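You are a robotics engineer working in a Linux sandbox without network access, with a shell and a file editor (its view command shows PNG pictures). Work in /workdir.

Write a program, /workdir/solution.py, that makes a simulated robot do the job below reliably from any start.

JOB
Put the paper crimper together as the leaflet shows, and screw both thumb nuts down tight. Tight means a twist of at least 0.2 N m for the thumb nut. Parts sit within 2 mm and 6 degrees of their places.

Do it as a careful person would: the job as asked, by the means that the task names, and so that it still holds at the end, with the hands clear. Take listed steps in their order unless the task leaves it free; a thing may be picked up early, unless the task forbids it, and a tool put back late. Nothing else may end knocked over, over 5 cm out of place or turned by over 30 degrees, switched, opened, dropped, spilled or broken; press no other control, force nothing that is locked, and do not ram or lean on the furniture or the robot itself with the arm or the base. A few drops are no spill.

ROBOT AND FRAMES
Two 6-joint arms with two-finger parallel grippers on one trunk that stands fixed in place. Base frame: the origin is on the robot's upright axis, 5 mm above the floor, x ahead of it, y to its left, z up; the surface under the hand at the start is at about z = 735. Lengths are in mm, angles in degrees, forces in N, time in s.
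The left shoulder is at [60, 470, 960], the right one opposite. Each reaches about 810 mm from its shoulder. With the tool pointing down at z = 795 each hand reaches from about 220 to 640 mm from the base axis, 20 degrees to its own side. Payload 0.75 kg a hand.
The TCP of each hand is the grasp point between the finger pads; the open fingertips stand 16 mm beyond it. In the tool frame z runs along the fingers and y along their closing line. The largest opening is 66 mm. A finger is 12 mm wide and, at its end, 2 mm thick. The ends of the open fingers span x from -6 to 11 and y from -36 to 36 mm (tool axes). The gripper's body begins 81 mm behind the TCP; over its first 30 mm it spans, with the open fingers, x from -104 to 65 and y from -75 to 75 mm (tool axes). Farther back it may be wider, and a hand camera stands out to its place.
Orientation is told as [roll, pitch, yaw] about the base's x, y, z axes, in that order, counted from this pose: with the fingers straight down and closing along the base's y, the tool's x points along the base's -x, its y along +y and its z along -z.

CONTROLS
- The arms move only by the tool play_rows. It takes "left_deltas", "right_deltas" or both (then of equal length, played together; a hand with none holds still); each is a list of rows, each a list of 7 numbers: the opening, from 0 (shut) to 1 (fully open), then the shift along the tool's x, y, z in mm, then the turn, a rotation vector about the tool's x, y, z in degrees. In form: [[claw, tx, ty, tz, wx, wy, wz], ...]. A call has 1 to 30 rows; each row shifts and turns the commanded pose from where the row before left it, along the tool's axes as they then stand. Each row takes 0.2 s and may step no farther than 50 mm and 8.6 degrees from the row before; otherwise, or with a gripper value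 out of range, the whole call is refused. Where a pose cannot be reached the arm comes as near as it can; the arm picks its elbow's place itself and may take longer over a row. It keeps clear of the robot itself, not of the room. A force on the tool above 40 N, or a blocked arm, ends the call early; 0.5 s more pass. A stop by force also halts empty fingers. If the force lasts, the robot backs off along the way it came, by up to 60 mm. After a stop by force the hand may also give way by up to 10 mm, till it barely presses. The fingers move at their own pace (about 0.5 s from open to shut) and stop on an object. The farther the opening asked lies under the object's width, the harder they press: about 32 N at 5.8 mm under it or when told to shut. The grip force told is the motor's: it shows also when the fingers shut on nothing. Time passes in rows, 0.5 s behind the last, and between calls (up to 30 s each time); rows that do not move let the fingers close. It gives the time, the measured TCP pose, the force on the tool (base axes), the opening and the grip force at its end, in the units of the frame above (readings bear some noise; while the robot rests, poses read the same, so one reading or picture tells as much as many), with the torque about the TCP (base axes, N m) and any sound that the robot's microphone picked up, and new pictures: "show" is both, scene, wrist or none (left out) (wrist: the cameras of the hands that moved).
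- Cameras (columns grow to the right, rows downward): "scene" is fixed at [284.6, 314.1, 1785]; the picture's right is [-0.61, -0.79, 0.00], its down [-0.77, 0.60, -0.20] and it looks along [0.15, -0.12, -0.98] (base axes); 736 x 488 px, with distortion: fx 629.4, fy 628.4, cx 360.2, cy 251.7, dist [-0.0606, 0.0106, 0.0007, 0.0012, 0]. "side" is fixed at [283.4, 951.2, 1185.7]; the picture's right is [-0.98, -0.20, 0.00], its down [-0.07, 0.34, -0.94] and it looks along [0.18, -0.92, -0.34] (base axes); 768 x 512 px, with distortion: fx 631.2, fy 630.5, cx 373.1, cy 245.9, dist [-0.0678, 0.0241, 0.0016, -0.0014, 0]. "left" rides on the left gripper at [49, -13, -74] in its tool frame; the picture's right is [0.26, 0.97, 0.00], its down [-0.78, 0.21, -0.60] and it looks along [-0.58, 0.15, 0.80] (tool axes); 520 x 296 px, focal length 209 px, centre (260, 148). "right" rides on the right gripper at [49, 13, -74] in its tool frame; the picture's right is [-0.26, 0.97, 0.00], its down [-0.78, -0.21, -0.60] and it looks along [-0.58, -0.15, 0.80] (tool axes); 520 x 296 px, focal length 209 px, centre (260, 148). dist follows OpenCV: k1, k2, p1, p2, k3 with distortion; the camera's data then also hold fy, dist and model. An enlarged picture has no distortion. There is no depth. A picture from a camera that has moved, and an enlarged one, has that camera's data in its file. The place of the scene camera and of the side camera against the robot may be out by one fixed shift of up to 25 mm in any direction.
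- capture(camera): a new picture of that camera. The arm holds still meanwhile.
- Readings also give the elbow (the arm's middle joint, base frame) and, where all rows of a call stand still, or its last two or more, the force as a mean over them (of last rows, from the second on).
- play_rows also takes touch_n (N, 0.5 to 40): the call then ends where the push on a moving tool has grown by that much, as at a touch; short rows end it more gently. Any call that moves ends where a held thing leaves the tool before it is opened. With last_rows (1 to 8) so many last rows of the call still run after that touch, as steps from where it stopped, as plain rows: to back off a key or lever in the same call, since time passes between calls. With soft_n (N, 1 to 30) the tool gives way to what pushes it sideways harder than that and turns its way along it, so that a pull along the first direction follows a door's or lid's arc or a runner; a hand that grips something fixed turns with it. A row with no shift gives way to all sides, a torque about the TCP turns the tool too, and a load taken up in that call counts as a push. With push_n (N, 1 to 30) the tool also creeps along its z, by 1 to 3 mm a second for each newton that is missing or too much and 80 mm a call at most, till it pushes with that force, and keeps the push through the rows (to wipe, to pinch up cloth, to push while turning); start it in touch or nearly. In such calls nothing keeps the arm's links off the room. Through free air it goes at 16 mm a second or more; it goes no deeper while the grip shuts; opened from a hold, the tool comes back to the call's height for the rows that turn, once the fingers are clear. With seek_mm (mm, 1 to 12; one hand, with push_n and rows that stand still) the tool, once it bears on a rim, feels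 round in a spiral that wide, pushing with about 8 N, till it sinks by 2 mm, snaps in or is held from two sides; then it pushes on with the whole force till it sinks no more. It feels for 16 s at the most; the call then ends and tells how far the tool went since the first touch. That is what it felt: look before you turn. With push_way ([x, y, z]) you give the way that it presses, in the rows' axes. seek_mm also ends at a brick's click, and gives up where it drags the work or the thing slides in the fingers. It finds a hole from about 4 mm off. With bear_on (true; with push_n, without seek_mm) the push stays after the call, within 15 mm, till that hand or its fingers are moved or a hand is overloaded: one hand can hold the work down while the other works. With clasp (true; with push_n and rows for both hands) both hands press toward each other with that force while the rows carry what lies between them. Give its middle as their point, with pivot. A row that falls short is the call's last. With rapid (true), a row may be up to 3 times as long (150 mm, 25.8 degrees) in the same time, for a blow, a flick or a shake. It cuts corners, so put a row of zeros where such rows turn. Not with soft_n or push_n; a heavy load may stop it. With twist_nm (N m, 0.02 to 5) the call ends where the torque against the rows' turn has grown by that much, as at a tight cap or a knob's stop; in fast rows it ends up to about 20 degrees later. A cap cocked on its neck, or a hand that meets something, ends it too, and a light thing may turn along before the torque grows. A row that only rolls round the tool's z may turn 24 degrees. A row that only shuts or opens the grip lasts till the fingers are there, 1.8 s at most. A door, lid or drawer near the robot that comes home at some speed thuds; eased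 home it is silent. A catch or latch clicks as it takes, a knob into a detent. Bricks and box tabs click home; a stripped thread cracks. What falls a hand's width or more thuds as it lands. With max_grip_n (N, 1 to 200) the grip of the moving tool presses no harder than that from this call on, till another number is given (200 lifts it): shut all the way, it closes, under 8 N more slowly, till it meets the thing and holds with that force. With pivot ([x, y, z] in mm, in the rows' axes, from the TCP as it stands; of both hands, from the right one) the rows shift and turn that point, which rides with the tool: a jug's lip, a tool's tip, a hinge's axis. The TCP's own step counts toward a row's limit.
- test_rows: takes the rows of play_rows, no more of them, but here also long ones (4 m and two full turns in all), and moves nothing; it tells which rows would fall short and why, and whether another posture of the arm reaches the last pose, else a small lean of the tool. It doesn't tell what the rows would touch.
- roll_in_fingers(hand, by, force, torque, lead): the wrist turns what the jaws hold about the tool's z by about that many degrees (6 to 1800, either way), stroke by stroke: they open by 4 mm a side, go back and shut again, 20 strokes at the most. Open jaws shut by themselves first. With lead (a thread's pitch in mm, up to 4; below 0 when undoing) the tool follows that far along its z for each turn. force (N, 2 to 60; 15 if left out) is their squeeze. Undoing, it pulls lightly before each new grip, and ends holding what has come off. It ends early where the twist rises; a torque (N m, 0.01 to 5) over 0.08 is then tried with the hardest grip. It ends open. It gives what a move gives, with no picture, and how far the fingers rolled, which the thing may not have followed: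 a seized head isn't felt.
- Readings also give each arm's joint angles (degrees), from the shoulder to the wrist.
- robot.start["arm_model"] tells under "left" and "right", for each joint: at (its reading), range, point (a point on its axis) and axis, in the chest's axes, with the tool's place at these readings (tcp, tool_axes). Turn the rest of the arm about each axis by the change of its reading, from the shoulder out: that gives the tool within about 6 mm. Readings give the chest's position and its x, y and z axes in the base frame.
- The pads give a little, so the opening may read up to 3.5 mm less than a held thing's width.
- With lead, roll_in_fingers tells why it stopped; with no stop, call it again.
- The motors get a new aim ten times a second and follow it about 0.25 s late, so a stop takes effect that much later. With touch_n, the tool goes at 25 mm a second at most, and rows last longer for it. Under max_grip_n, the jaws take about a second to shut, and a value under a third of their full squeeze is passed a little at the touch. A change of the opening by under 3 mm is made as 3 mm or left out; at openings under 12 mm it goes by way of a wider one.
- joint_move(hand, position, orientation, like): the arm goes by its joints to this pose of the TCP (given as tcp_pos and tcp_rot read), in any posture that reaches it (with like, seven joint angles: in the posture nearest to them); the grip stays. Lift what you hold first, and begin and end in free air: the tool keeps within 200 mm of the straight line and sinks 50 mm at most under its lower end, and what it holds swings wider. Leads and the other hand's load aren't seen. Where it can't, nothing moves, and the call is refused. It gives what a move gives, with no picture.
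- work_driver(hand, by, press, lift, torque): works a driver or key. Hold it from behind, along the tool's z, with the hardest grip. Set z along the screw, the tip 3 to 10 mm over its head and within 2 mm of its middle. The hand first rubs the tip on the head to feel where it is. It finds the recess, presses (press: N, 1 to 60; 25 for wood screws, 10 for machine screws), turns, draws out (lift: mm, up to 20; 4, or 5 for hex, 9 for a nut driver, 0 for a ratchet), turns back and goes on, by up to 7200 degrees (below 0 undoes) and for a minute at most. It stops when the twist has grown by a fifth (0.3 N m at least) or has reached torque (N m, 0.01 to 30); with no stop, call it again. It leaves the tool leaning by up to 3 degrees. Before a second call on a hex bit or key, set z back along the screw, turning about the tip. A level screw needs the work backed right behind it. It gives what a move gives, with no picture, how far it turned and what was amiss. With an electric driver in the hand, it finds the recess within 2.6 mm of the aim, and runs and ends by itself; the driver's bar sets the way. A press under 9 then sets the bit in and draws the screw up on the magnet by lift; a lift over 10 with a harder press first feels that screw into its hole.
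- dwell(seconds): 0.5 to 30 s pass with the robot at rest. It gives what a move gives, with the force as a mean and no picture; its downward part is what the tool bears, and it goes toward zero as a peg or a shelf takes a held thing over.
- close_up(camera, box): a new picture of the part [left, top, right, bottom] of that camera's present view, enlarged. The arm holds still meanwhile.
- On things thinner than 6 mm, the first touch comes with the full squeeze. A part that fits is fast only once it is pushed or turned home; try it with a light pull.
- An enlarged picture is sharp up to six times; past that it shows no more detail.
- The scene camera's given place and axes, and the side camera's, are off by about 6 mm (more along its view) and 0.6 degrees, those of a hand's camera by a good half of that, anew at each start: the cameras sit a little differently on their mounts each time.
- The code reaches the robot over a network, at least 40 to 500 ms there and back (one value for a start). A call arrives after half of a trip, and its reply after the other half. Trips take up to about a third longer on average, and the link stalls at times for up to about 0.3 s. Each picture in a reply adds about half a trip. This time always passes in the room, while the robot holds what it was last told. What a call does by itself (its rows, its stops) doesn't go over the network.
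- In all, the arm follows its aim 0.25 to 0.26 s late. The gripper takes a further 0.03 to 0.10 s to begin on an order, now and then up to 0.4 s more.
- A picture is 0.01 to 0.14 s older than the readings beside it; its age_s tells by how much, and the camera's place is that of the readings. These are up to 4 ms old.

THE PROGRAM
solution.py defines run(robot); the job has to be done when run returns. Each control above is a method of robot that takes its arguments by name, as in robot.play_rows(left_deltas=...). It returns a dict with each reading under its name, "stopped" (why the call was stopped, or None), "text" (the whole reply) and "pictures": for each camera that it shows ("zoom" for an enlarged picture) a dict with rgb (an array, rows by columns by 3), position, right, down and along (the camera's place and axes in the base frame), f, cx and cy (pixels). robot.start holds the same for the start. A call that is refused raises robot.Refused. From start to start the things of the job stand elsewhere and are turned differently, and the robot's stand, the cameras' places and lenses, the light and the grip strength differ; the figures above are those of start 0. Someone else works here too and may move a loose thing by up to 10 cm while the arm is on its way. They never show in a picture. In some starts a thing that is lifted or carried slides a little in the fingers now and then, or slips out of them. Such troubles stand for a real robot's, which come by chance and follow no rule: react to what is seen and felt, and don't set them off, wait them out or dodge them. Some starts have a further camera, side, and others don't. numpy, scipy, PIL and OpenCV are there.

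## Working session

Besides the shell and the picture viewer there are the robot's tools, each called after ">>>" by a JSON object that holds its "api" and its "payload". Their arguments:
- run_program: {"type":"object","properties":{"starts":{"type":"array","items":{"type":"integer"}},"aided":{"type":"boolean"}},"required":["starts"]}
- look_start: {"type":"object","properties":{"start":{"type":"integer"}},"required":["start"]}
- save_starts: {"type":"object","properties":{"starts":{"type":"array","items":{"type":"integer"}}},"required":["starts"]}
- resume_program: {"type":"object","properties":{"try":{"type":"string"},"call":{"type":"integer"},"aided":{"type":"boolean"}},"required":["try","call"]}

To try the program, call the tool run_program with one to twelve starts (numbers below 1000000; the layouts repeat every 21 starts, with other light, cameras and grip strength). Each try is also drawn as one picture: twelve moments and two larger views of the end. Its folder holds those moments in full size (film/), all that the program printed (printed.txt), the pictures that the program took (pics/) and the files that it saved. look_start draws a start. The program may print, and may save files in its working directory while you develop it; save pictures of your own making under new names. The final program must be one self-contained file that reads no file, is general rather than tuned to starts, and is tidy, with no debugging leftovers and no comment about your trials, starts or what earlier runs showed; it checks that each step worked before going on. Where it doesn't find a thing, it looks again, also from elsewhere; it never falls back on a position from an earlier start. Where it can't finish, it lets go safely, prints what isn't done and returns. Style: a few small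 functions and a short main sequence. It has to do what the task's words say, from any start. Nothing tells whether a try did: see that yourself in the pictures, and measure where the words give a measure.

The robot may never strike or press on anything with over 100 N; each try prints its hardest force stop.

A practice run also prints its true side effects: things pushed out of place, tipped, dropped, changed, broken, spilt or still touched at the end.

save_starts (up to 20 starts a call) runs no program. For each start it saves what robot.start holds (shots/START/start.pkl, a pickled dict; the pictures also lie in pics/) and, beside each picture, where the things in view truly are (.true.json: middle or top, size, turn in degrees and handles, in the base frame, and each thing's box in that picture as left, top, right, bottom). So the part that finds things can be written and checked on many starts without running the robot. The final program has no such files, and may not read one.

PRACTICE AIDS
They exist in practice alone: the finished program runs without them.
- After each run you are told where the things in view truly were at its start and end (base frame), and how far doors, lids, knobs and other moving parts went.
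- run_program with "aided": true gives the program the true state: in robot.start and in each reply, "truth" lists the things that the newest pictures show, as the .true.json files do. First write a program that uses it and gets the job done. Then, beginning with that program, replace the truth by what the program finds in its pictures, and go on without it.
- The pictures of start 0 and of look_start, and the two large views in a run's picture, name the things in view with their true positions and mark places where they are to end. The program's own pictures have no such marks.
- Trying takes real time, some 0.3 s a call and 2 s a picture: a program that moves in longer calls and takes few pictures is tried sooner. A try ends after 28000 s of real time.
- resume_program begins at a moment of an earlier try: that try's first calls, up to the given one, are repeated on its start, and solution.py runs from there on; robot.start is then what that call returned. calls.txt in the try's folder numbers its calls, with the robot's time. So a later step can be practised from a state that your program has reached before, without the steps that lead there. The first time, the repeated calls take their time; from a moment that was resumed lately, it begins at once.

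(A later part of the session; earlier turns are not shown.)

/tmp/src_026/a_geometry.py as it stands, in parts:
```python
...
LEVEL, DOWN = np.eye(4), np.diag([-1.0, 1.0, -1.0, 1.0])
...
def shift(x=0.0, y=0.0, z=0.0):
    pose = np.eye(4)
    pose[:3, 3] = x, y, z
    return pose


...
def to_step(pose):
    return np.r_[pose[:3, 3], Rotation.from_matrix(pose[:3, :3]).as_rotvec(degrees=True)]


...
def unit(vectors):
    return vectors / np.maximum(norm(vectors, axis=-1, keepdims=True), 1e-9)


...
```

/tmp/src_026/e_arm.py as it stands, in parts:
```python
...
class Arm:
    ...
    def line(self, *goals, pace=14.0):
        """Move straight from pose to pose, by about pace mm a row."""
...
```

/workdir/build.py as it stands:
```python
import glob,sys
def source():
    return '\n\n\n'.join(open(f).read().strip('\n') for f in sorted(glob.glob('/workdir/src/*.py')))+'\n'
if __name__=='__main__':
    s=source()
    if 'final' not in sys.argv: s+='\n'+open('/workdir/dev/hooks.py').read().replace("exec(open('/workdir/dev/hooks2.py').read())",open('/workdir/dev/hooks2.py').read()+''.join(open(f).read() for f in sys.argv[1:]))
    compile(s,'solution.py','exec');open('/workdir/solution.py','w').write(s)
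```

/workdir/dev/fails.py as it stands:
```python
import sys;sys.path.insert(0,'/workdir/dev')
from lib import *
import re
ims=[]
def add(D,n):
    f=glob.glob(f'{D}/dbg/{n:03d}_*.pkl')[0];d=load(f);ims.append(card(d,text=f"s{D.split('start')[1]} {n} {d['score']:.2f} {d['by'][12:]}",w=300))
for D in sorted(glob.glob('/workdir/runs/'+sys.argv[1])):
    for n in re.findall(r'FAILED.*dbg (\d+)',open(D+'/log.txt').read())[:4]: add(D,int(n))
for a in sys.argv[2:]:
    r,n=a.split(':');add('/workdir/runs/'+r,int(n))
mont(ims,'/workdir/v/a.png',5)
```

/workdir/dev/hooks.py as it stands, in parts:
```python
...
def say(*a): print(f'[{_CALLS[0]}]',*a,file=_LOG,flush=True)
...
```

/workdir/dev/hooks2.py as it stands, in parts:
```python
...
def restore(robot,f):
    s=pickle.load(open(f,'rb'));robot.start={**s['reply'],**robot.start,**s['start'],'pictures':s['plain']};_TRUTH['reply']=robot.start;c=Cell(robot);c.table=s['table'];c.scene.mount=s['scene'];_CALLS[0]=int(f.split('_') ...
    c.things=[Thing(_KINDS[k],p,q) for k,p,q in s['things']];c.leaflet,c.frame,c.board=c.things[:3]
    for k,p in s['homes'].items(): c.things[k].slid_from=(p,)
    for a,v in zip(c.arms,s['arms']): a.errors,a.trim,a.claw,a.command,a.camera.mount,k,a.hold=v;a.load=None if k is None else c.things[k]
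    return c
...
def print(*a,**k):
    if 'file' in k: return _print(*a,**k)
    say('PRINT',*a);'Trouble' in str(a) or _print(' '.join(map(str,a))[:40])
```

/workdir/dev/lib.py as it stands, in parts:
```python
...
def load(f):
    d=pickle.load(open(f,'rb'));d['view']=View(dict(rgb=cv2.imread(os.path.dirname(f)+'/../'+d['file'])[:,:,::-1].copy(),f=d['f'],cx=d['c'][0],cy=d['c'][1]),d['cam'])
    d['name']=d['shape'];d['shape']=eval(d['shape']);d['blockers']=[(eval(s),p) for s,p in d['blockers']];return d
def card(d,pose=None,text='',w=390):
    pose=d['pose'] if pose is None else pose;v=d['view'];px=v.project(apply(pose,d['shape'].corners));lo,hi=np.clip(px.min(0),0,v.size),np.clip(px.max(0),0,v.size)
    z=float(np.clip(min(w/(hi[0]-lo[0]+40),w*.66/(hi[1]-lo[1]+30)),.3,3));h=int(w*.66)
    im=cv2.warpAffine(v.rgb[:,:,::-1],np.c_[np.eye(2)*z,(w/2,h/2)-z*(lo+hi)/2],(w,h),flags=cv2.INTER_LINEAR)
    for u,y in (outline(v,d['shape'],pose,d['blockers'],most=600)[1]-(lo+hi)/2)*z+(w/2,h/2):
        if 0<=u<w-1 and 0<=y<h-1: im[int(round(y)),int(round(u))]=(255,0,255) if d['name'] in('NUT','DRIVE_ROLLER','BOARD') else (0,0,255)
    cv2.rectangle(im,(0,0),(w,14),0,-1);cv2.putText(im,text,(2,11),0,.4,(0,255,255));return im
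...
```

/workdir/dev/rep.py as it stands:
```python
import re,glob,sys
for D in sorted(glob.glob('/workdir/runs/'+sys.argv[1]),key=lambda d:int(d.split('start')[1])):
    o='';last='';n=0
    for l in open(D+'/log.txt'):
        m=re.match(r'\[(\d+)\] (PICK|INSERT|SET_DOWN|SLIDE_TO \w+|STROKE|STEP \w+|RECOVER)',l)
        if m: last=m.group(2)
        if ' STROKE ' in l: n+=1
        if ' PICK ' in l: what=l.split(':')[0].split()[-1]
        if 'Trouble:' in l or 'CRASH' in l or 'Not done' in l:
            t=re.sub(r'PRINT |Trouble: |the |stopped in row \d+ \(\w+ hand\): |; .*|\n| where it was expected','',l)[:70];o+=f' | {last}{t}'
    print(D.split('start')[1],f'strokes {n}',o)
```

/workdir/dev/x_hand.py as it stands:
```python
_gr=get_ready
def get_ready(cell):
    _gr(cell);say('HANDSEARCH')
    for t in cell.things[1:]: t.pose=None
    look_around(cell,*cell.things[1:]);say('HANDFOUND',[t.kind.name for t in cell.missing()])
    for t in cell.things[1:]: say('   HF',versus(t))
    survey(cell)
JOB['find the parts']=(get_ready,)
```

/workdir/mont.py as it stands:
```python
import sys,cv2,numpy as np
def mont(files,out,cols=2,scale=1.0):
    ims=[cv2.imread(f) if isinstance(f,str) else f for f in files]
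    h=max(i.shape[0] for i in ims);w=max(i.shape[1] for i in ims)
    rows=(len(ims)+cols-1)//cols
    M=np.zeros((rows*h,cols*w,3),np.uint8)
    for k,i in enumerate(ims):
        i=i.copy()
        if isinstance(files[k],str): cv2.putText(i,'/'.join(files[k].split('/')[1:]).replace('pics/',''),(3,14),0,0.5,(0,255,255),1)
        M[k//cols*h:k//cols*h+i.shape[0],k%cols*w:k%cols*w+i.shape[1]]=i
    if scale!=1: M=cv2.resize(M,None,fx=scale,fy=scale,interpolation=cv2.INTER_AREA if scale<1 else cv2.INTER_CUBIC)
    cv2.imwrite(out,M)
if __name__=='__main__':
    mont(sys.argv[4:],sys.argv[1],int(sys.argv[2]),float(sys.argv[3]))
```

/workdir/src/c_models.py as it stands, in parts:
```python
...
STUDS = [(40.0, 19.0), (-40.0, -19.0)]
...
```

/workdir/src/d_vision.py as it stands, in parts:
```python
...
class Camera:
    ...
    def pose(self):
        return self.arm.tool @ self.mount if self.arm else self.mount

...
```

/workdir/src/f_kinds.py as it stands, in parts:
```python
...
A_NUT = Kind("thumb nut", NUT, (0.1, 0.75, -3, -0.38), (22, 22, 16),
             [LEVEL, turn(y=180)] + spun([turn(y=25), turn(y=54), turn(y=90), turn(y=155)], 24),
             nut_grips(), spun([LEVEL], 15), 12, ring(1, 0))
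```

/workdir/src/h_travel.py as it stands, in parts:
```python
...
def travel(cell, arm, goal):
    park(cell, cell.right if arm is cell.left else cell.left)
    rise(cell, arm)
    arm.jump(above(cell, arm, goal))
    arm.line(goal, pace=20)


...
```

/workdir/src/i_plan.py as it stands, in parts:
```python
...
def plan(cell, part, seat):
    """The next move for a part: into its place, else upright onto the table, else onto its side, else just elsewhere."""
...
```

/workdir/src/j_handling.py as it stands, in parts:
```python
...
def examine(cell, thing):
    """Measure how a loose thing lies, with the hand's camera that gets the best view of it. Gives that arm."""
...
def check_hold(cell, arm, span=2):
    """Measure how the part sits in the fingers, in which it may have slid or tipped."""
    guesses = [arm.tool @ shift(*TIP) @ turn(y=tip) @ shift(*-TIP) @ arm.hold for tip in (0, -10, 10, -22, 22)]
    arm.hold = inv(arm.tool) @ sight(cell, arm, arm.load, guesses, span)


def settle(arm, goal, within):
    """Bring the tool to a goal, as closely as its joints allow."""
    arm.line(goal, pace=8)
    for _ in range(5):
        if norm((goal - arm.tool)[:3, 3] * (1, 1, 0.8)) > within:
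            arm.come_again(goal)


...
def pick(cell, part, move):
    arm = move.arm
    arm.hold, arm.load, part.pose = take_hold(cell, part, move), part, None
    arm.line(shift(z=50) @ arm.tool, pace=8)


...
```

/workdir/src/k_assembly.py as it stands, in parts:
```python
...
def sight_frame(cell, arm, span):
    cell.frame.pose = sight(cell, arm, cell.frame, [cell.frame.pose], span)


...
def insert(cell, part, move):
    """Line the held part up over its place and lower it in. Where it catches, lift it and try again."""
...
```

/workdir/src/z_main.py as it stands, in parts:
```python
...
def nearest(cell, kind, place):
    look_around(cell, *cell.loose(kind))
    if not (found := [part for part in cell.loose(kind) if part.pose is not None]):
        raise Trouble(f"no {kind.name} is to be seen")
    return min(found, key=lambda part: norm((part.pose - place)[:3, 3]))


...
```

>>> {"api": "run_program", "payload": {"starts": [9,18,15,100,101,103,105,106,107,108], "aided": true}}

```text
start 9: the program ran to its end; ended at 1878 s after 1116 calls; force stops 0; side effects: none; picture: runs/027_start9/film.png
truly, at the start (base frame, mm): crimper frame middle [534.0, 260.0, 791.0], turned -94.0 degrees; drive roller middle [594.0, 80.0, 764.0], turned 95.0 degrees; upper roller middle [528.0, 82.0, 764.0], turned -86.0 degrees; bearing block middle [638.0, -46.0, 748.0], turned 63.0 degrees; bearing block middle [436.0, -107.0, 742.0], turned 36.0 degrees; top plate middle [461.0, 69.0, 756.0], turned -83.0 degrees; thumb nut middle [548.0, -167.0, 740.0], turned 178.0 degrees; thumb nut middle [384.0, 105.0, 740.0], turned -142.0 degrees; crimper parts board middle [542.0, 14.0, 751.0], turned -83.0 degrees
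truly, at the end (base frame, mm): crimper frame middle [534.0, 260.0, 791.0], turned -93.0 degrees; drive roller middle [533.0, 249.0, 779.0], turned 177.0 degrees; upper roller middle [534.0, 261.0, 808.0], turned 177.0 degrees; bearing block middle [531.0, 220.0, 821.0], turned -93.0 degrees; bearing block middle [536.0, 300.0, 821.0], turned 87.0 degrees; top plate middle [534.0, 259.0, 834.0], turned -93.0 degrees; thumb nut middle [517.0, 301.0, 846.0], turned -95.0 degrees; thumb nut middle [550.0, 219.0, 846.0], turned -163.0 degrees
A thumb nut is down, with 0.34 N m at th
A thumb nut is down, with 0.38 N m at th
The crimper is assembled and both thumb

start 18: the program ran to its end; ended at 1594 s after 1015 calls; force stops 0; side effects: none; picture: runs/027_start18/film.png
truly, at the start (base frame, mm): crimper frame middle [546.0, 235.0, 807.0], turned -77.0 degrees; drive roller middle [600.0, 43.0, 780.0], turned 98.0 degrees; upper roller middle [535.0, 40.0, 780.0], turned -73.0 degrees; bearing block middle [445.0, -292.0, 756.0], turned 81.0 degrees; bearing block middle [515.0, -135.0, 764.0], turned -119.0 degrees; top plate middle [469.0, 22.0, 772.0], turned -79.0 degrees; thumb nut middle [401.0, -144.0, 756.0], turned -67.0 degrees; thumb nut middle [614.0, -227.0, 756.0], turned -160.0 degrees; crimper parts board middle [553.0, -28.0, 768.0], turned -79.0 degrees
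truly, at the end (base frame, mm): crimper frame middle [514.0, 269.0, 807.0], turned -80.0 degrees; drive roller middle [515.0, 258.0, 795.0], turned -170.0 degrees; upper roller middle [513.0, 269.0, 825.0], turned -170.0 degrees; bearing block middle [507.0, 308.0, 838.0], turned -80.0 degrees; bearing block middle [521.0, 230.0, 838.0], turned -80.0 degrees; top plate middle [513.0, 269.0, 850.0], turned -80.0 degrees; thumb nut middle [539.0, 233.0, 862.0], turned -26.0 degrees; thumb nut middle [488.0, 305.0, 862.0], turned -74.0 degrees
A thumb nut is down, with 0.38 N m at th
A thumb nut is down, with 0.42 N m at th
The crimper is assembled and both thumb

start 15: the program ran to its end; ended at 1654 s after 962 calls; force stops 0; side effects: none; picture: runs/027_start15/film.png
truly, at the start (base frame, mm): crimper frame middle [532.0, 183.0, 798.0], turned -108.0 degrees; drive roller middle [608.0, -34.0, 771.0], turned 104.0 degrees; upper roller middle [542.0, -35.0, 771.0], turned -101.0 degrees; bearing block middle [391.0, 11.0, 747.0], turned -114.0 degrees; bearing block middle [311.0, 9.0, 747.0], turned 61.0 degrees; top plate middle [476.0, -51.0, 763.0], turned -80.0 degrees; thumb nut middle [677.0, -196.0, 755.0], turned -47.0 degrees; thumb nut middle [602.0, -215.0, 755.0], turned 93.0 degrees; crimper parts board middle [559.0, -103.0, 759.0], turned -80.0 degrees
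truly, at the end (base frame, mm): crimper frame middle [528.0, 251.0, 798.0], turned -110.0 degrees; drive roller middle [524.0, 242.0, 786.0], turned 160.0 degrees; upper roller middle [528.0, 252.0, 815.0], turned 160.0 degrees; bearing block middle [514.0, 214.0, 829.0], turned -110.0 degrees; bearing block middle [542.0, 289.0, 829.0], turned 70.0 degrees; top plate middle [528.0, 252.0, 841.0], turned -110.0 degrees; thumb nut middle [532.0, 207.0, 853.0], turned 4.0 degrees; thumb nut middle [524.0, 295.0, 853.0], turned 177.0 degrees
A thumb nut is down, with 0.36 N m at th
A thumb nut is down, with 0.36 N m at th
The crimper is assembled and both thumb

start 100: the program ran to its end; ended at 1709 s after 1116 calls; force stops 0; side effects: none; picture: runs/027_start100/film.png
truly, at the start (base frame, mm): crimper frame middle [526.0, 16.0, 808.0], turned -86.0 degrees; drive roller middle [614.0, -170.0, 781.0], turned 84.0 degrees; upper roller middle [550.0, -158.0, 781.0], turned -92.0 degrees; bearing block middle [634.0, -407.0, 757.0], turned 136.0 degrees; bearing block middle [299.0, -244.0, 757.0], turned 150.0 degrees; top plate middle [482.0, -160.0, 773.0], turned -92.0 degrees; thumb nut middle [279.0, -55.0, 757.0], turned 28.0 degrees; thumb nut middle [449.0, -367.0, 760.0], turned 8.0 degrees; crimper parts board middle [552.0, -228.0, 769.0], turned -92.0 degrees
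truly, at the end (base frame, mm): crimper frame middle [443.0, 161.0, 808.0], turned -89.0 degrees; drive roller middle [443.0, 150.0, 796.0], turned -179.0 degrees; upper roller middle [443.0, 161.0, 825.0], turned 1.0 degrees; bearing block middle [442.0, 200.0, 839.0], turned -89.0 degrees; bearing block middle [444.0, 121.0, 839.0], turned -89.0 degrees; top plate middle [443.0, 160.0, 851.0], turned -88.0 degrees; thumb nut middle [463.0, 121.0, 863.0], turned 60.0 degrees; thumb nut middle [423.0, 200.0, 863.0], turned 168.0 degrees; crimper parts board middle [546.0, -213.0, 769.0], turned -91.0 degrees
A thumb nut is down, with 0.30 N m at th
A thumb nut is down, with 0.30 N m at th
The crimper is assembled and both thumb

start 101: the program ran to its end; ended at 1766 s after 1171 calls; force stops 0; side effects: none; picture: runs/027_start101/film.png
truly, at the start (base frame, mm): crimper frame middle [520.0, 250.0, 804.0], turned -79.0 degrees; drive roller middle [622.0, 32.0, 777.0], turned 83.0 degrees; upper roller middle [558.0, 47.0, 777.0], turned -97.0 degrees; bearing block middle [649.0, -178.0, 755.0], turned 70.0 degrees; bearing block middle [381.0, 47.0, 753.0], turned -100.0 degrees; top plate middle [490.0, 47.0, 769.0], turned -94.0 degrees; thumb nut middle [535.0, -248.0, 753.0], turned 58.0 degrees; thumb nut middle [477.0, -245.0, 753.0], turned -51.0 degrees; crimper parts board middle [558.0, -23.0, 765.0], turned -94.0 degrees
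truly, at the end (base frame, mm): crimper frame middle [520.0, 250.0, 804.0], turned -79.0 degrees; drive roller middle [521.0, 239.0, 792.0], turned -169.0 degrees; upper roller middle [520.0, 250.0, 821.0], turned -169.0 degrees; bearing block middle [512.0, 289.0, 835.0], turned -79.0 degrees; bearing block middle [527.0, 211.0, 835.0], turned -79.0 degrees; top plate middle [520.0, 250.0, 847.0], turned -79.0 degrees; thumb nut middle [546.0, 214.0, 859.0], turned 115.0 degrees; thumb nut middle [493.0, 285.0, 859.0], turned -29.0 degrees
A thumb nut is down, with 0.29 N m at th
A thumb nut is down, with 0.28 N m at th
The crimper is assembled and both thumb

start 103: the program ran to its end; ended at 1529 s after 979 calls; force stops 0; side effects: none; picture: runs/027_start103/film.png
truly, at the start (base frame, mm): crimper frame middle [489.0, 323.0, 791.0], turned -101.0 degrees; drive roller middle [584.0, 88.0, 764.0], turned 88.0 degrees; upper roller middle [519.0, 96.0, 764.0], turned -84.0 degrees; bearing block middle [642.0, 164.0, 741.0], turned 120.0 degrees; bearing block middle [301.0, 107.0, 740.0], turned -166.0 degrees; top plate middle [451.0, 88.0, 756.0], turned -87.0 degrees; thumb nut middle [486.0, -12.0, 748.0], turned 160.0 degrees; thumb nut middle [283.0, 56.0, 740.0], turned 166.0 degrees; crimper parts board middle [527.0, 26.0, 752.0], turned -87.0 degrees; crimper leaflet middle [773.0, 316.0, 865.0], turned -89.0 degrees
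truly, at the end (base frame, mm): crimper frame middle [488.0, 324.0, 791.0], turned -100.0 degrees; drive roller middle [486.0, 314.0, 779.0], turned 170.0 degrees; upper roller middle [488.0, 323.0, 808.0], turned 170.0 degrees; bearing block middle [481.0, 284.0, 821.0], turned 80.0 degrees; bearing block middle [495.0, 363.0, 821.0], turned -100.0 degrees; top plate middle [488.0, 324.0, 834.0], turned -100.0 degrees; thumb nut middle [500.0, 281.0, 846.0], turned 165.0 degrees; thumb nut middle [477.0, 366.0, 846.0], turned 128.0 degrees
A thumb nut is down, with 0.36 N m at th
A thumb nut is down, with 0.38 N m at th
The crimper is assembled and both thumb

start 105: the program ran to its end; ended at 1530 s after 1010 calls; force stops 0; side effects: none; picture: runs/027_start105/film.png
truly, at the start (base frame, mm): crimper frame middle [562.0, 288.0, 799.0], turned -94.0 degrees; drive roller middle [565.0, 66.0, 772.0], turned 87.0 degrees; upper roller middle [500.0, 76.0, 772.0], turned -84.0 degrees; bearing block middle [497.0, -111.0, 756.0], turned -7.0 degrees; bearing block middle [472.0, -69.0, 756.0], turned -72.0 degrees; top plate middle [432.0, 70.0, 764.0], turned -90.0 degrees; thumb nut middle [315.0, 104.0, 748.0], turned -107.0 degrees; thumb nut middle [344.0, -187.0, 748.0], turned -148.0 degrees; crimper parts board middle [506.0, 6.0, 759.0], turned -90.0 degrees
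truly, at the end (base frame, mm): crimper frame middle [552.0, 309.0, 799.0], turned -92.0 degrees; drive roller middle [551.0, 298.0, 787.0], turned 178.0 degrees; upper roller middle [551.0, 309.0, 816.0], turned 178.0 degrees; bearing block middle [553.0, 348.0, 829.0], turned 88.0 degrees; bearing block middle [550.0, 269.0, 829.0], turned 88.0 degrees; top plate middle [552.0, 309.0, 842.0], turned -92.0 degrees; thumb nut middle [569.0, 268.0, 854.0], turned -96.0 degrees; thumb nut middle [534.0, 350.0, 854.0], turned -90.0 degrees
A thumb nut is down, with 0.29 N m at th
A thumb nut is down, with 0.29 N m at th
The crimper is assembled and both thumb

start 106: the program ran to its end; ended at 2214 s after 1199 calls; force stops 0; side effects: none; picture: runs/027_start106/film.png
truly, at the start (base frame, mm): crimper frame middle [566.0, 90.0, 805.0], turned -77.0 degrees; drive roller middle [569.0, -154.0, 778.0], turned 86.0 degrees; upper roller middle [504.0, -142.0, 778.0], turned -93.0 degrees; bearing block middle [363.0, -290.0, 754.0], turned -177.0 degrees; bearing block middle [491.0, -258.0, 762.0], turned 39.0 degrees; top plate middle [436.0, -146.0, 770.0], turned -91.0 degrees; thumb nut middle [499.0, -324.0, 762.0], turned 5.0 degrees; thumb nut middle [341.0, -163.0, 754.0], turned 40.0 degrees; crimper parts board middle [508.0, -212.0, 765.0], turned -91.0 degrees
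truly, at the end (base frame, mm): crimper frame middle [486.0, 219.0, 805.0], turned -79.0 degrees; drive roller middle [488.0, 210.0, 793.0], turned -169.0 degrees; upper roller middle [486.0, 218.0, 822.0], turned -169.0 degrees; bearing block middle [479.0, 258.0, 835.0], turned -79.0 degrees; bearing block middle [494.0, 180.0, 835.0], turned -79.0 degrees; top plate middle [486.0, 219.0, 848.0], turned -79.0 degrees; thumb nut middle [460.0, 255.0, 860.0], turned 76.0 degrees; thumb nut middle [512.0, 184.0, 860.0], turned 62.0 degrees; crimper parts board middle [509.0, -194.0, 765.0], turned -91.0 degrees
A thumb nut is down, with 0.37 N m at th
A thumb nut is down, with 0.36 N m at th
The crimper is assembled and both thumb

start 107: the program ran to its end; ended at 1445 s after 940 calls; force stops 0; side effects: none; picture: runs/027_start107/film.png
truly, at the start (base frame, mm): crimper frame middle [543.0, 294.0, 792.0], turned -116.0 degrees; drive roller middle [583.0, 78.0, 765.0], turned 90.0 degrees; upper roller middle [517.0, 84.0, 765.0], turned -88.0 degrees; bearing block middle [470.0, -113.0, 750.0], turned 106.0 degrees; bearing block middle [468.0, 158.0, 743.0], turned -16.0 degrees; top plate middle [450.0, 75.0, 757.0], turned -86.0 degrees; thumb nut middle [480.0, -185.0, 741.0], turned -153.0 degrees; thumb nut middle [303.0, -15.0, 741.0], turned 113.0 degrees; crimper parts board middle [527.0, 15.0, 753.0], turned -86.0 degrees; crimper leaflet middle [790.0, 223.0, 866.0], turned -93.0 degrees
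truly, at the end (base frame, mm): crimper frame middle [543.0, 294.0, 792.0], turned -116.0 degrees; drive roller middle [538.0, 285.0, 780.0], turned 154.0 degrees; upper roller middle [543.0, 294.0, 810.0], turned -26.0 degrees; bearing block middle [147.0, -340.0, 742.0], turned -87.0 degrees; bearing block middle [526.0, 258.0, 823.0], turned 64.0 degrees; top plate middle [448.0, 75.0, 757.0], turned -86.0 degrees; thumb nut middle [480.0, -185.0, 741.0], turned -153.0 degrees; thumb nut middle [303.0, -15.0, 741.0], turned 113.0 degrees
Not done: fit the second bearing block,

start 108: the program ran to its end; ended at 1656 s after 1022 calls; force stops 0; side effects: none; picture: runs/027_start108/film.png
truly, at the start (base frame, mm): crimper frame middle [489.0, 314.0, 800.0], turned -77.0 degrees; drive roller middle [544.0, 117.0, 773.0], turned 102.0 degrees; upper roller middle [478.0, 115.0, 773.0], turned -86.0 degrees; bearing block middle [591.0, 119.0, 757.0], turned -178.0 degrees; bearing block middle [561.0, -156.0, 749.0], turned -40.0 degrees; top plate middle [412.0, 97.0, 765.0], turned -79.0 degrees; thumb nut middle [439.0, -158.0, 749.0], turned 33.0 degrees; thumb nut middle [567.0, 22.0, 757.0], turned -113.0 degrees; crimper parts board middle [496.0, 47.0, 761.0], turned -79.0 degrees; crimper leaflet middle [745.0, 332.0, 874.0], turned -89.0 degrees
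truly, at the end (base frame, mm): crimper frame middle [488.0, 314.0, 800.0], turned -77.0 degrees; drive roller middle [491.0, 304.0, 788.0], turned -167.0 degrees; upper roller middle [488.0, 314.0, 818.0], turned -167.0 degrees; bearing block middle [498.0, 276.0, 831.0], turned 103.0 degrees; bearing block middle [479.0, 353.0, 831.0], turned 103.0 degrees; top plate middle [489.0, 315.0, 843.0], turned -76.0 degrees; thumb nut middle [461.0, 349.0, 855.0], turned 77.0 degrees; thumb nut middle [516.0, 280.0, 855.0], turned -148.0 degrees
A thumb nut is down, with 0.30 N m at th
A thumb nut is down, with 0.27 N m at th
The crimper is assembled and both thumb
```

```bash
cd /workdir; sed -i 's/SLIDE_TO/DRAG/' dev/rep.py; python dev/rep.py '027*' | cut -c1-420; grep -H HANDFOUND runs/027*/log.txt | cut -c10-100 | tr '\n' ' '
```

```text
9 strokes 24  | STROKE[678] thumb nut is tight, but not down on plate | STROKE[725] thumb nut is tight, but not down on plate | STEP fit_part[773] thumb nut is not | STROKE[1033] thumb nut is tight, but not down on plate | STROKE[1070] thumb nut is tight, but not down on plate
15 strokes 16 
18 strokes 16 
100 strokes 16  | PICK[362] upper roller is not | RECOVER[386] upper roller is not
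101 strokes 18  | PICK[292] left arm stopped: held thing left tool | PICK[334] left arm stopped: held thing left tool
103 strokes 16  | INSERT[737] thumb nut does not go in
105 strokes 18  | STEP fit_part[351] bearing block is not
106 strokes 16  | PICK[494] bearing block is not | RECOVER[536] bearing block is not
107 strokes 0  | SET_DOWN[347] bearing block is not | RECOVER[429] no bearing block is to be seen | RECOVER[512] no bearing block is to be seen | RECOVER[594] no bearing block is to be seen | PICK[682] bearing block is not | PICK[773] bearing block is not | RECOVER[856] no bearing block is to be seen | RECOVER[924] no bearing block is to be seen | RECOVER[940] Not done: fit second bearing block, fit top plate, fit fi
108 strokes 19 
start100/log.txt:[162] HANDFOUND ['frame', 'bearing block'] start101/log.txt:[146] HANDFOUND [] start103/log.txt:[169] HANDFOUND ['thumb nut'] start105/log.txt:[149] HANDFOUND [] start106/log.txt:[143] HANDFOUND [] start107/log.txt:[155] HANDFOUND [] start108/log.txt:[168] HANDFOUND [] start15/log.txt:[140] HANDFOUND ['thumb nut'] start18/log.txt:[155] HANDFOUND ['parts board'] start9/log.txt:[156] HANDFOUND [] 
```

```bash
cd /workdir && L(){ awk -F'[][]' -v a=$2 -v b=$3 '$2>=a && $2<=b' runs/$1/log.txt | grep -v '^\[[0-9]*\]    ' | cut -c1-175; echo; }; L 027_start107 318 347; L 027_start9 640 678; L 027_start9 700 775 | grep -v grip_nut; L 027_start103 680 737 | grep -v "frame d\|moved \[ *-*0\.[0-9]* *-*0\.[0-9]* *-*0\.[0-9]* .* 1[34][0-9]\.[0-9 ]\]" | cut -c1-150
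```

```text
[319]   examine block d175 0.85 moved [ 1.3 -0.9 -2.6 -0.  -0.1  1.3] 
[319] PICK bearing block: [ 470.5 -111.6  744.1] yaw 106.3 tilt 0.1 err [ 0.5  1.4 -5.9] true yaw 106.0 tilt 0 | right lean 0 w 22 cost 7 final False t 505.2
[324]   take_hold block d176 0.86 moved [ 0.9  0.5  2.8  0.2  0.2 -0.3] 
[327]   take_hold block d177 0.81 moved [-0.3 -0.  -0.   0.  -0.   0.2] 
[334] SET_DOWN [295.   50.  738.7] yaw 30.3 tilt 0.1 t 545.3
[338]   check_hold block d179 0.78 moved [ 0.5  0.3  0.3  0.1 -1.4 -1.9] 
[347]   sight FAILED bearing block dbg 181 0.20
[347] PRINT Trouble: the bearing block is not where it was expected
[347] RECOVER  t 573.7

[650] STROKE 20 1 7 8 7 7 9 5 6 2 5 6 8 15 38 grip 31.4
[651]   grip_nut nut d249 0.85 moved [ 0.3  0.2 -0.5 -0.1  0.  -0.6] in frame [ 39.6  18.9 114.9] yaw 0.7 tilt 0.8
[653]   grip_nut nut d250 0.83 moved [-0.3 -0.2 -0.3 -0.  -0.1 -0.3] in frame [ 39.3  18.7 114.6] yaw 0.4 tilt 0.8
[655]   grip_nut nut d251 0.83 moved [0.1 0.2 0.2 0.1 0.1 0.3] in frame [ 39.3  18.9 114.7] yaw 0.8 tilt 0.9
[673] STROKE 3 13 26 32 34 34 30 24 18 20 10 8 22 32 41 36 grip 31.4
[677]   sight_frame frame d252 0.73 moved [-1.7 -1.4 -0.4 -0.8  0.6  0.3] 
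[678]   screw_down nut d253 0.88 moved [-0.3  0.   0.3  0.   0.3 -0.1] in frame [ 39.5  18.4 116.2] yaw 0.4 tilt 1.8
[678] PRINT Trouble: the thumb nut is tight, but not down on the plate
[678] RECOVER  t 1144.7

[720] STROKE 3 6 15 27 34 33 29 27 24 18 12 8 7 22 27 37 33 grip 31.1
[724]   sight_frame frame d265 0.70 moved [-0.8 -2.   0.4 -1.3  0.7  0.8] 
[725]   screw_down nut d266 0.87 moved [-0.1 -0.1 -0.1 -0.   0.3 -0.1] in frame [ 39.6  18.5 116.3] yaw 1.1 tilt 1.7
[725] PRINT Trouble: the thumb nut is tight, but not down on the plate
[725] RECOVER  t 1210.5
[732] search scene 2.3s
[735]   screw_down nut d272 0.88 moved [ 0.2  0.6 -1.   0.3  0.2  0.5] in frame [ 40.2  19.6 116. ] yaw 0.5 tilt 0.4
[743] STROKE 20 30 grip 30.8
[763] STROKE 3 10 6 12 30 32 37 27 26 23 21 10 7 12 24 36 41 grip 30.8
[767]   sight_frame frame d276 0.77 moved [-0.6 -0.5  0.7 -0.4  0.8  0.7] 
[768]   screw_down nut d277 0.88 moved [ 0.1  0.1  0.2 -0.2  0.1 -0.1] in frame [ 39.4  18.8 115.8] yaw 0.4 tilt 1.1
[768] PRINT A thumb nut is down, with 0.34 N m at the wrist.
[768] STEP fit_part thumb nut t 1270.6
[773]   sight FAILED thumb nut dbg 279 0.10
[773] PRINT Trouble: the thumb nut is not where it was expected
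[773] RECOVER  t 1281.5

[681] INSERT open 24.9 slip [ 0.3 -0.3  0.2 -0.  -0.   0. ] t 1039.8
[682]   check_hold nut d269 0.79 moved [ 0.2 -0.1  0.1  0.7 -0.1 -1.1] 
[692]   check_hold nut d276 0.84 moved [-0.3  0.2  0.2  3.   3.5 -0.4] HELD in frame [-40.  -18.1 125. ] yaw 134.9 tilt 4.2
[701]   check_hold nut d283 0.84 moved [-0.3  0.3  0.3  4.3  4.4  0.3] HELD in frame [-39.9 -18.2 124.4] yaw 135.5 tilt 5.7
[711]   check_hold nut d290 0.84 moved [-0.1  0.1  0.   2.3  2.4  0.7] HELD in frame [-39.7 -18.7 124.5] yaw 135.8 tilt 3.0
[719]   check_hold nut d297 0.86 moved [-0.2  0.2  0.1  2.7  2.9  0.1] HELD in frame [-40.6 -18.4 124.7] yaw 135.2 tilt 3.6
[727]   check_hold nut d304 0.83 moved [-0.3  0.3  0.2  4.8  5.   0.8] HELD in frame [-39.8 -17.4 124.9] yaw 135.9 tilt 6.4
[736]   check_hold nut d311 0.90 moved [-0.3  0.3  0.2  5.6  5.4  0.1] HELD in frame [-39.7 -17.6 124.4] yaw 135.0 tilt 7.1
[737] PRINT Trouble: the thumb nut does not go in
[737] RECOVER  t 1110.5
```

```bash
cd /workdir/dev && cat > /tmp/a.py <<'E'
import sys;sys.path.insert(0,'/workdir/dev')
from lib import *
ims=[]
for D,ns in(('027_start107',(175,177,179,181)),('027_start103',(272,274,276,311)),('027_start100',()),):
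    for n in ns:
        d=load(glob.glob(f'/workdir/runs/{D}/dbg/{n}_*.pkl')[0]);ims.append(card(d,text=f"{D} {n} {d['score']:.2f}",w=370))
mont(ims,'/workdir/v/a.png',4)
E
python /tmp/a.py; sed -n '327,347p' ../runs/027_start107/calls.txt | tr '\n' ';'; grep -h "STOP" ../runs/027_start107/log.txt | cut -c1-250; grep "sight_frame" ../runs/027_start103/log.txt | awk -F'[][]' '$2>=680 && $2<=800' | cut -c1-150
```

```text
327 528.4 s close_up;328 530.9 s play_rows;329 533.3 s play_rows;330 535.7 s play_rows;331 538.1 s play_rows;332 540.5 s play_rows;333 542.3 s play_rows;334 545.3 s play_rows;335 548.1 s play_rows;336 550.4 s joint_move;337 553.4 s play_rows;338 553.8 s close_up;339 557.2 s play_rows;340 559.0 s play_rows;341 561.3 s play_rows;342 563.1 s play_rows;343 566.1 s play_rows;344 568.7 s joint_move;345 571.1 s joint_move;346 573.7 s play_rows;347 574.0 s close_up;[688]   sight_frame frame d272 0.69 moved [ 0.1 -0.8  0.2 -0.9  0.1  0. ] HELD in frame [-40.2 -19.6 136.7   0.3  -1.2 134.5] F [ 3.4 -0.9  3.9]
[696]   sight_frame frame d279 0.69 moved [ 0.2  0.5  0.4  0.1 -0.   0.1] HELD in frame [-40.9 -18.6 136.1  -0.2   0.3 134.9] F [15.4 -1.9 -2.7]
[705]   sight_frame frame d286 0.71 moved [ 0.2 -0.5 -0.1 -0.4 -0.1 -0.2] HELD in frame [-40.2 -20.  137.2  -0.1   0.  135.1] F [14.8 -2.5 -3. ]
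[715]   sight_frame frame d293 0.71 moved [ 0.2 -0.5 -0.1 -0.1  0.  -0.1] HELD in frame [-40.6 -18.2 136.8  -0.2   0.2 135.1] F [15.  -2.1 -2.5]
[723]   sight_frame frame d300 0.70 moved [ 0.1  0.1  0.2 -0.1 -0.1  0.1] HELD in frame [-40.2 -19.1 135.6   0.1   0.2 134.7] F [13.8 -2.4 -3. ]
[731]   sight_frame frame d307 0.73 moved [ 0.4 -0.1  0.1  0.1 -0.1 -0.1] HELD in frame [-39.7 -19.  135.4  -0.3   0.5 135. ] F [13.5 -2.7 -3.3]
[772]   sight_frame frame d325 0.72 moved [ 0.9 -1.4  0.7 -0.4 -0.2  0.2] HELD in frame [-40.5 -17.8 137.5   0.7  -0.1  75. ] F [3.8 0.  5.1]
[785]   sight_frame frame d332 0.73 moved [-0.4 -1.2  0.5  0.1 -0.   1. ] HELD in frame [-39.3 -17.3 136.2  -0.2   0.   74. ] F [13.5 -3.2 -4.3]
```

View /workdir/v/a.png

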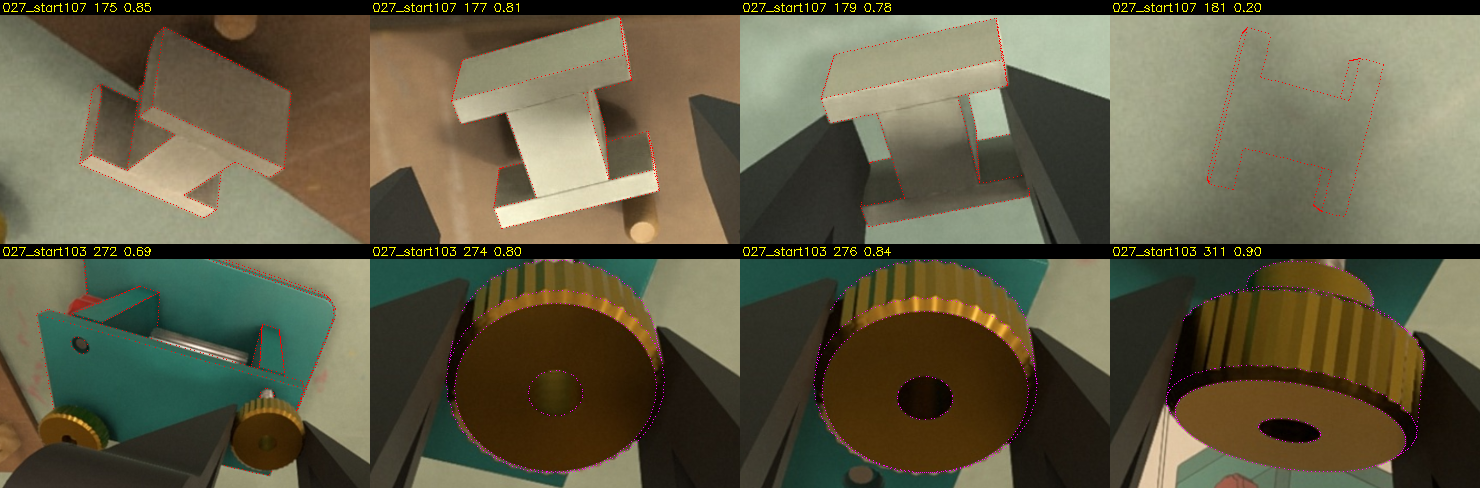

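```bash
cd /workdir/dev && cat > bias.py <<'E'
import sys;sys.path.insert(0,'/workdir/dev')
from lib import *
for D in sorted(glob.glob('/workdir/runs/'+sys.argv[1])):
    fr=None;o='';held=None
    for f in sorted(glob.glob(D+'/dbg/*.pkl')):
        d=pickle.load(open(f,'rb'))
        if d['cam'][2,3]>1500: continue
        if d['shape']=='CLOSED_FRAME': fr=d['pose']
        if d['shape']=='NUT' and fr is not None and len(d['guesses'])==1 and d['score']>.5:
            p=(inv(fr)@d['pose'])[:3,3];st=min(STUDS,key=lambda s:norm(p[:2]-s));e=p[:2]-st;u=unit((p-(inv(fr)@d['cam'])[:3,3])[:2]);t=f'{e@u:+.1f},{u[0]*e[1]-u[1]*e[0]:+.1f},{p[2]-114:.1f}'
            if 'check_hold' in d['by']: held=t
            if 'check_seat' in d['by']: o+=f' H{held} S{t}'
            if 'screw_down<' in d['by'] and d['span']==5 and 'grip_nut' not in d['by']: o+=f' E{t} |'
    print(D.split('start')[1],o[:130])
E
python bias.py '02[67]*'
```

```text
10  H+0.3,-0.8,7.9 S+0.4,-0.7,6.4 H+0.4,+0.4,8.7 S+0.3,+0.4,7.1
11  H+0.3,+0.3,10.9 S-0.3,+0.6,6.7 H-0.1,+0.1,7.8 S-0.4,+0.2,6.1
12  H+0.2,+0.2,10.2 S+0.5,+0.6,6.1 H-0.2,+0.2,8.8 S-0.4,-0.0,6.3
15  H+0.1,-0.0,6.8 S+0.0,-0.0,6.5 H+0.4,+0.0,8.1 S+0.0,+0.2,6.7
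16  H+0.4,-0.2,9.5 S-0.1,+0.2,6.7
18 
19  H+0.6,-0.4,10.9 S-0.3,-0.5,6.3 H-0.6,+0.1,7.1 S-0.4,-0.1,7.0
22  H-0.7,-0.4,5.9 S-0.3,-1.0,6.2 H-0.5,+0.4,7.3 S-0.5,+0.2,5.6
7  H+0.4,-0.3,6.0 S+0.4,-0.1,6.0 H-0.9,+0.2,7.9 S-0.3,+0.1,6.8
9 
100  H-0.4,+0.3,6.7 S-0.1,+0.5,6.7 H-0.3,-0.1,6.1 S-0.2,+0.1,6.5
101  H-0.5,-0.6,6.3 S-0.5,-0.4,6.6 H+0.1,+0.1,6.0 S+0.3,+0.3,6.1
103  H-0.6,-0.9,6.2 S-0.7,-1.0,6.3 H-0.2,-0.1,6.6 S-0.3,-0.1,6.6
105  H+0.0,-0.0,6.2 S-0.2,-0.2,6.2 H-0.5,+0.5,6.8 S-0.5,+0.3,6.8
106  H-0.3,-0.3,7.6 S-0.6,-0.6,6.5 H-0.6,+0.1,5.5 S-0.7,-0.0,5.6
107 
108  H-0.2,-0.8,6.0 S-0.3,-0.4,5.9 H-0.3,+0.1,5.9 S-0.2,+0.4,5.7
15  H-0.5,-0.5,6.1 S-0.3,-0.6,6.1 H-0.2,-0.1,6.5 S-0.4,+0.1,6.4
18  H+0.1,+0.0,6.6 S+0.1,-0.2,6.7 H+0.2,-0.2,6.1 S-0.2,-0.0,6.5
9  H-0.7,+0.3,6.8 S-1.0,-0.3,6.3 H-0.4,+0.4,5.9 S-0.9,+0.3,5.7
```

```bash
cd /workdir && for k in "thumb nut" "bearing block" "top plate" roller; do echo -n "$k tries: "; cat runs/027*/log.txt | awk -v k="$k" '/ PICK /{w=($0~k)} / INSERT /{n=0} /sight_frame frame.*HELD/{n++} /check_seat|does not go in/{if(w&&n)printf "%d ",n;n=0}'; echo; done; ls runs/027_start103/state*|tr '\n' ' '; cat > dev/x_nut.py <<'E'
def run(robot):
    cell=restore(robot,'/workdir/runs/027_start103/state_667.pkl');seat=shift(*STUDS[1],114);frame=cell.frame
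    part=nearest(cell,A_NUT,LEVEL);examine(cell,part);move=plan(cell,part,seat);pick(cell,part,move);arm=move.arm
    tool=lambda h,o=(0,0): frame.pose@shift(*o,h)@move.target@inv(arm.hold)
    rel=lambda: (inv(frame.pose)@arm.tool@arm.hold)[:3,3]-seat[:3,3]
    check_hold(cell,arm,5);travel(cell,arm,tool(34))
    for o in [(0,0),(0,-.7),(0,0),(0,.7),(0,-1.4),(0,0),(.7,0),(-.7,0),(1.4,0),(-1.4,0),(0,-.7),(0,0),(0,1.4),(0,-2),(0,-.7),(0,0)]:
        arm.line(tool(24));sight_frame(cell,arm,10);check_hold(cell,arm);settle(arm,tool(14,o),.8);a=rel();h0=arm.hold
        arm.line(tool(6,o),pace=3);b=rel();F=np.array(_TRUTH['reply']['left_contact_force']);check_hold(cell,arm)
        say('EXP',o,a,b,rel(),'tip',to_step(arm.hold@inv(h0))[3:5],'F',F)
        arm.line(shift(z=14)@arm.tool,pace=5)
E
python build.py dev/x_nut.py
```

```text
thumb nut tries: 1 1 2 1 2 6 2 1 1 1 1 1 1 1 1 1 1 1 1 
bearing block tries: 2 1 1 1 1 1 1 1 1 1 2 1 1 1 1 1 1 1 1 
top plate tries: 1 1 1 1 1 3 1 1 1 
roller tries: 1 1 1 1 1 1 1 1 1 1 1 1 1 1 1 1 1 1 1 1 
runs/027_start103/state_0.pkl runs/027_start103/state_194.pkl runs/027_start103/state_231.pkl runs/027_start103/state_264.pkl runs/027_start103/state_326.pkl runs/027_start103/state_364.pkl runs/027_start103/state_402.pkl runs/027_start103/state_476.pkl runs/027_start103/state_667.pkl runs/027_start103/state_793.pkl runs/027_start103/state_974.pkl 
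```

>>> {"api": "resume_program", "payload": {"try": "027_start103", "call": 667, "aided": true}}

```text
start 103: the program ran to its end; ended at 1245 s after 156 calls; force stops 0; side effects: crimp nut1 is still touched; picture: runs/028_start103/film.png
truly, at the start (base frame, mm): crimper frame middle [489.0, 323.0, 791.0], turned -101.0 degrees; drive roller middle [584.0, 88.0, 764.0], turned 88.0 degrees; upper roller middle [519.0, 96.0, 764.0], turned -84.0 degrees; bearing block middle [642.0, 164.0, 741.0], turned 120.0 degrees; bearing block middle [301.0, 107.0, 740.0], turned -166.0 degrees; top plate middle [451.0, 88.0, 756.0], turned -87.0 degrees; thumb nut middle [486.0, -12.0, 748.0], turned 160.0 degrees; thumb nut middle [283.0, 56.0, 740.0], turned 166.0 degrees; crimper parts board middle [527.0, 26.0, 752.0], turned -87.0 degrees; crimper leaflet middle [773.0, 316.0, 865.0], turned -89.0 degrees
truly, at the end (base frame, mm): crimper frame middle [482.0, 334.0, 791.0], turned -95.0 degrees; drive roller middle [481.0, 324.0, 779.0], turned 175.0 degrees; upper roller middle [481.0, 333.0, 808.0], turned 175.0 degrees; bearing block middle [478.0, 293.0, 821.0], turned 85.0 degrees; bearing block middle [485.0, 373.0, 821.0], turned -95.0 degrees; top plate middle [482.0, 334.0, 834.0], turned -95.0 degrees; thumb nut middle [497.0, 292.0, 846.0], turned 170.0 degrees; thumb nut middle [474.0, 374.0, 879.0], turned -141.0 degrees; crimper leaflet middle [773.0, 316.0, 865.0], turned -89.0 degrees; crimper parts board middle [526.0, 26.0, 752.0], turned -87.0 degrees
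```

```bash
cd /workdir && grep EXP runs/028_start103/log.txt | cut -c10-140 | tr -s ' '; grep sight_frame runs/028_start103/log.txt | cut -c30-80 | tr -s ' '| tr '\n' ' '
```

```text
 (0, 0) [-0.1 -0. 14.1] [-0.2 -0.6 6.3] [-0.2 -0.6 6.4] tip [-0.1 0.8] F [ 1.9 -0.4 4.9]
 (0, -0.7) [ 0.5 -1.1 14.4] [ 0.1 -0.8 6.5] [ 0.1 -0.7 6.4] tip [-0.1 0.9] F [-0.9 0.1 5.9]
 (0, 0) [ 0.2 -0.1 13.8] [-0.2 -0.7 6.6] [-0.1 -0.7 6.6] tip [-0.2 0.9] F [-1. 0.4 5.3]
 (0, 0.7) [-0. 1.2 14.2] [-0.4 3.6 11.7] [-0.4 3.1 12.2] tip [ 0.8 11.3] F [ 5. -0.7 12.3]
 (0, -1.4) [ 0.5 -1.1 13.4] [ 0.1 -1. 6.1] [ 0.1 -1.2 6.2] tip [-0.6 0.5] F [ 5.5 -1.3 8.5]
 (0, 0) [ 0.1 0.3 13.4] [-0.1 1.4 9.9] [-0. 1. 10.1] tip [0.7 8.8] F [ 0.7 -0.4 11.5]
 (0.7, 0) [ 1. -0.3 13.2] [ 0.2 0.6 10.2] [ 0.2 0.4 10.4] tip [0. 3.3] F [-2. -0.2 13. ]
 (-0.7, 0) [-0.3 0.5 14.3] [-0.5 1.5 11. ] [-0.5 1.2 11.3] tip [0.1 4.9] F [ 2. -1.2 12.1]
 (1.4, 0) [ 1.1 -0.4 13.4] [ 1.1 1.3 10.9] [ 1.1 0.8 11.3] tip [-0.6 6.7] F [-3.6 1.5 12. ]
 (-1.4, 0) [-1.9 0.2 14. ] [-1.3 1.4 10.6] [-1.3 0.8 11. ] tip [-0.4 5.9] F [-6.5 -1.9 9.7]
 (0, -0.7) [-0.2 -0.2 13.6] [ 0.6 -0.6 6.4] [ 0.6 -0.8 6.4] tip [-0.4 -0.2] F [-0.1 0.8 3.2]
 (0, 0) [ 0. 0.4 14. ] [-0. 1.8 10.8] [-0. 1.3 11.1] tip [-0.3 4.5] F [-2.9 3.1 6.7]
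 (0, 1.4) [ 0.2 0.9 14.2] [ 0.2 2.7 10.1] [ 0.2 2.2 10.7] tip [0. 8.8] F [-4.6 2.3 9.6]
 (0, -2) [ 0.6 -2.1 13.9] [-0.2 -1. 6. ] [-0.2 -0.7 5.9] tip [-0.2 0.1] F [2.8 1. 3.3]
 (0, -0.7) [-1.2 -2.5 8.3] [-3.3 -1.1 7.4] [-3.3 -1.1 5.9] tip [-0.2 -0.2] F [-7.2 7.6 1.9]
 (0, 0) [-0.2 -0.7 9.8] [-4.8 2.8 8.1] [-4.8 3. 5.1] tip [0.4 0.1] F [-6.8 4.8 2.8]
0.69 moved [ 0.6 -0.7 0.5 -0.7 0. 0.1] HELD in   0.69 moved [-0.7 -0.8 -0. -0. -0. 0.6] HELD in  0.71 moved [ 0. -0.7 -0.1 0.1 -0. 0.6] HELD in  0.70 moved [-0.5 -1.4 -0.7 -0.4 0.1 0.7] HELD in  0.73 moved [ 0.2 0.5 0.9 0.1 -0.1 -0. ] HELD in  0.71 moved [-0.6 -1.9 -0.1 -0.1 0. 1.1] HELD in  0.75 moved [ 0.4 -0.3 0.5 -0.2 -0.1 0.1] HELD in  0.75 moved [ 0.1 -0.2 -0.2 -0.1 -0. -0.1] HELD in  0.78 moved [-0.1 0.8 -0.6 0.1 -0.1 -0. ] HELD in  0.79 moved [ 0.5 -0.2 -0. 0.3 0.2 -0. ] HELD in  0.83 moved [-0.8 0.8 0.9 0.1 0.1 0.2] HELD in  0.83 moved [0.1 0.2 0.7 0. 0. 0.1] HELD in frame  0.82 moved [ 0.3 -0.2 -0.7 0.1 -0.1 -0. ] HELD in  0.82 moved [-0.3 -0.2 -0.3 0.1 0.1 0.1] HELD in  0.81 moved [-1.2 -3.7 0.5 -0.2 -0.1 2.4] HELD in  0.78 moved [-4.1 -2.6 1.7 -0. 1.2 2. ] HELD in 
```

```bash
cd /workdir; cd dev; grep -B1 "PICK" ../runs/027_start107/log.txt | tail -5 | cut -c1-150; python fails.py '027*' $(grep -B1 PICK ../runs/027_start107/log.txt | grep examine | tail -2 | sed 's/.* d\([0-9]*\) .*/027_start107:\1/')
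```

```text
[679]   examine block d395 0.51 moved [ 16.9 -11.4   3.5  43.7  51.5 -78.1] 
[679] PICK bearing block: [519.3 230.2 835.1] yaw 178.7 tilt 89.5 err [ -6.7 -27.8  12.1] true yaw 64.0 tilt 1 | left lean 50 w 16 cost 19 final False
--
[770]   examine block d453 0.50 moved [ -3.5 -18.    0.7 172.3  -7.8  -5.3] in frame [ 46.4  -6.5 120. ] yaw -120.9 tilt 86.6
[770] PICK bearing block: [518.  255.7 850.4] yaw 124.4 tilt 86.8 err [-8.  -2.3 27.4] true yaw 64.0 tilt 1 | left lean 35 w 16 cost 26 final False t 
```

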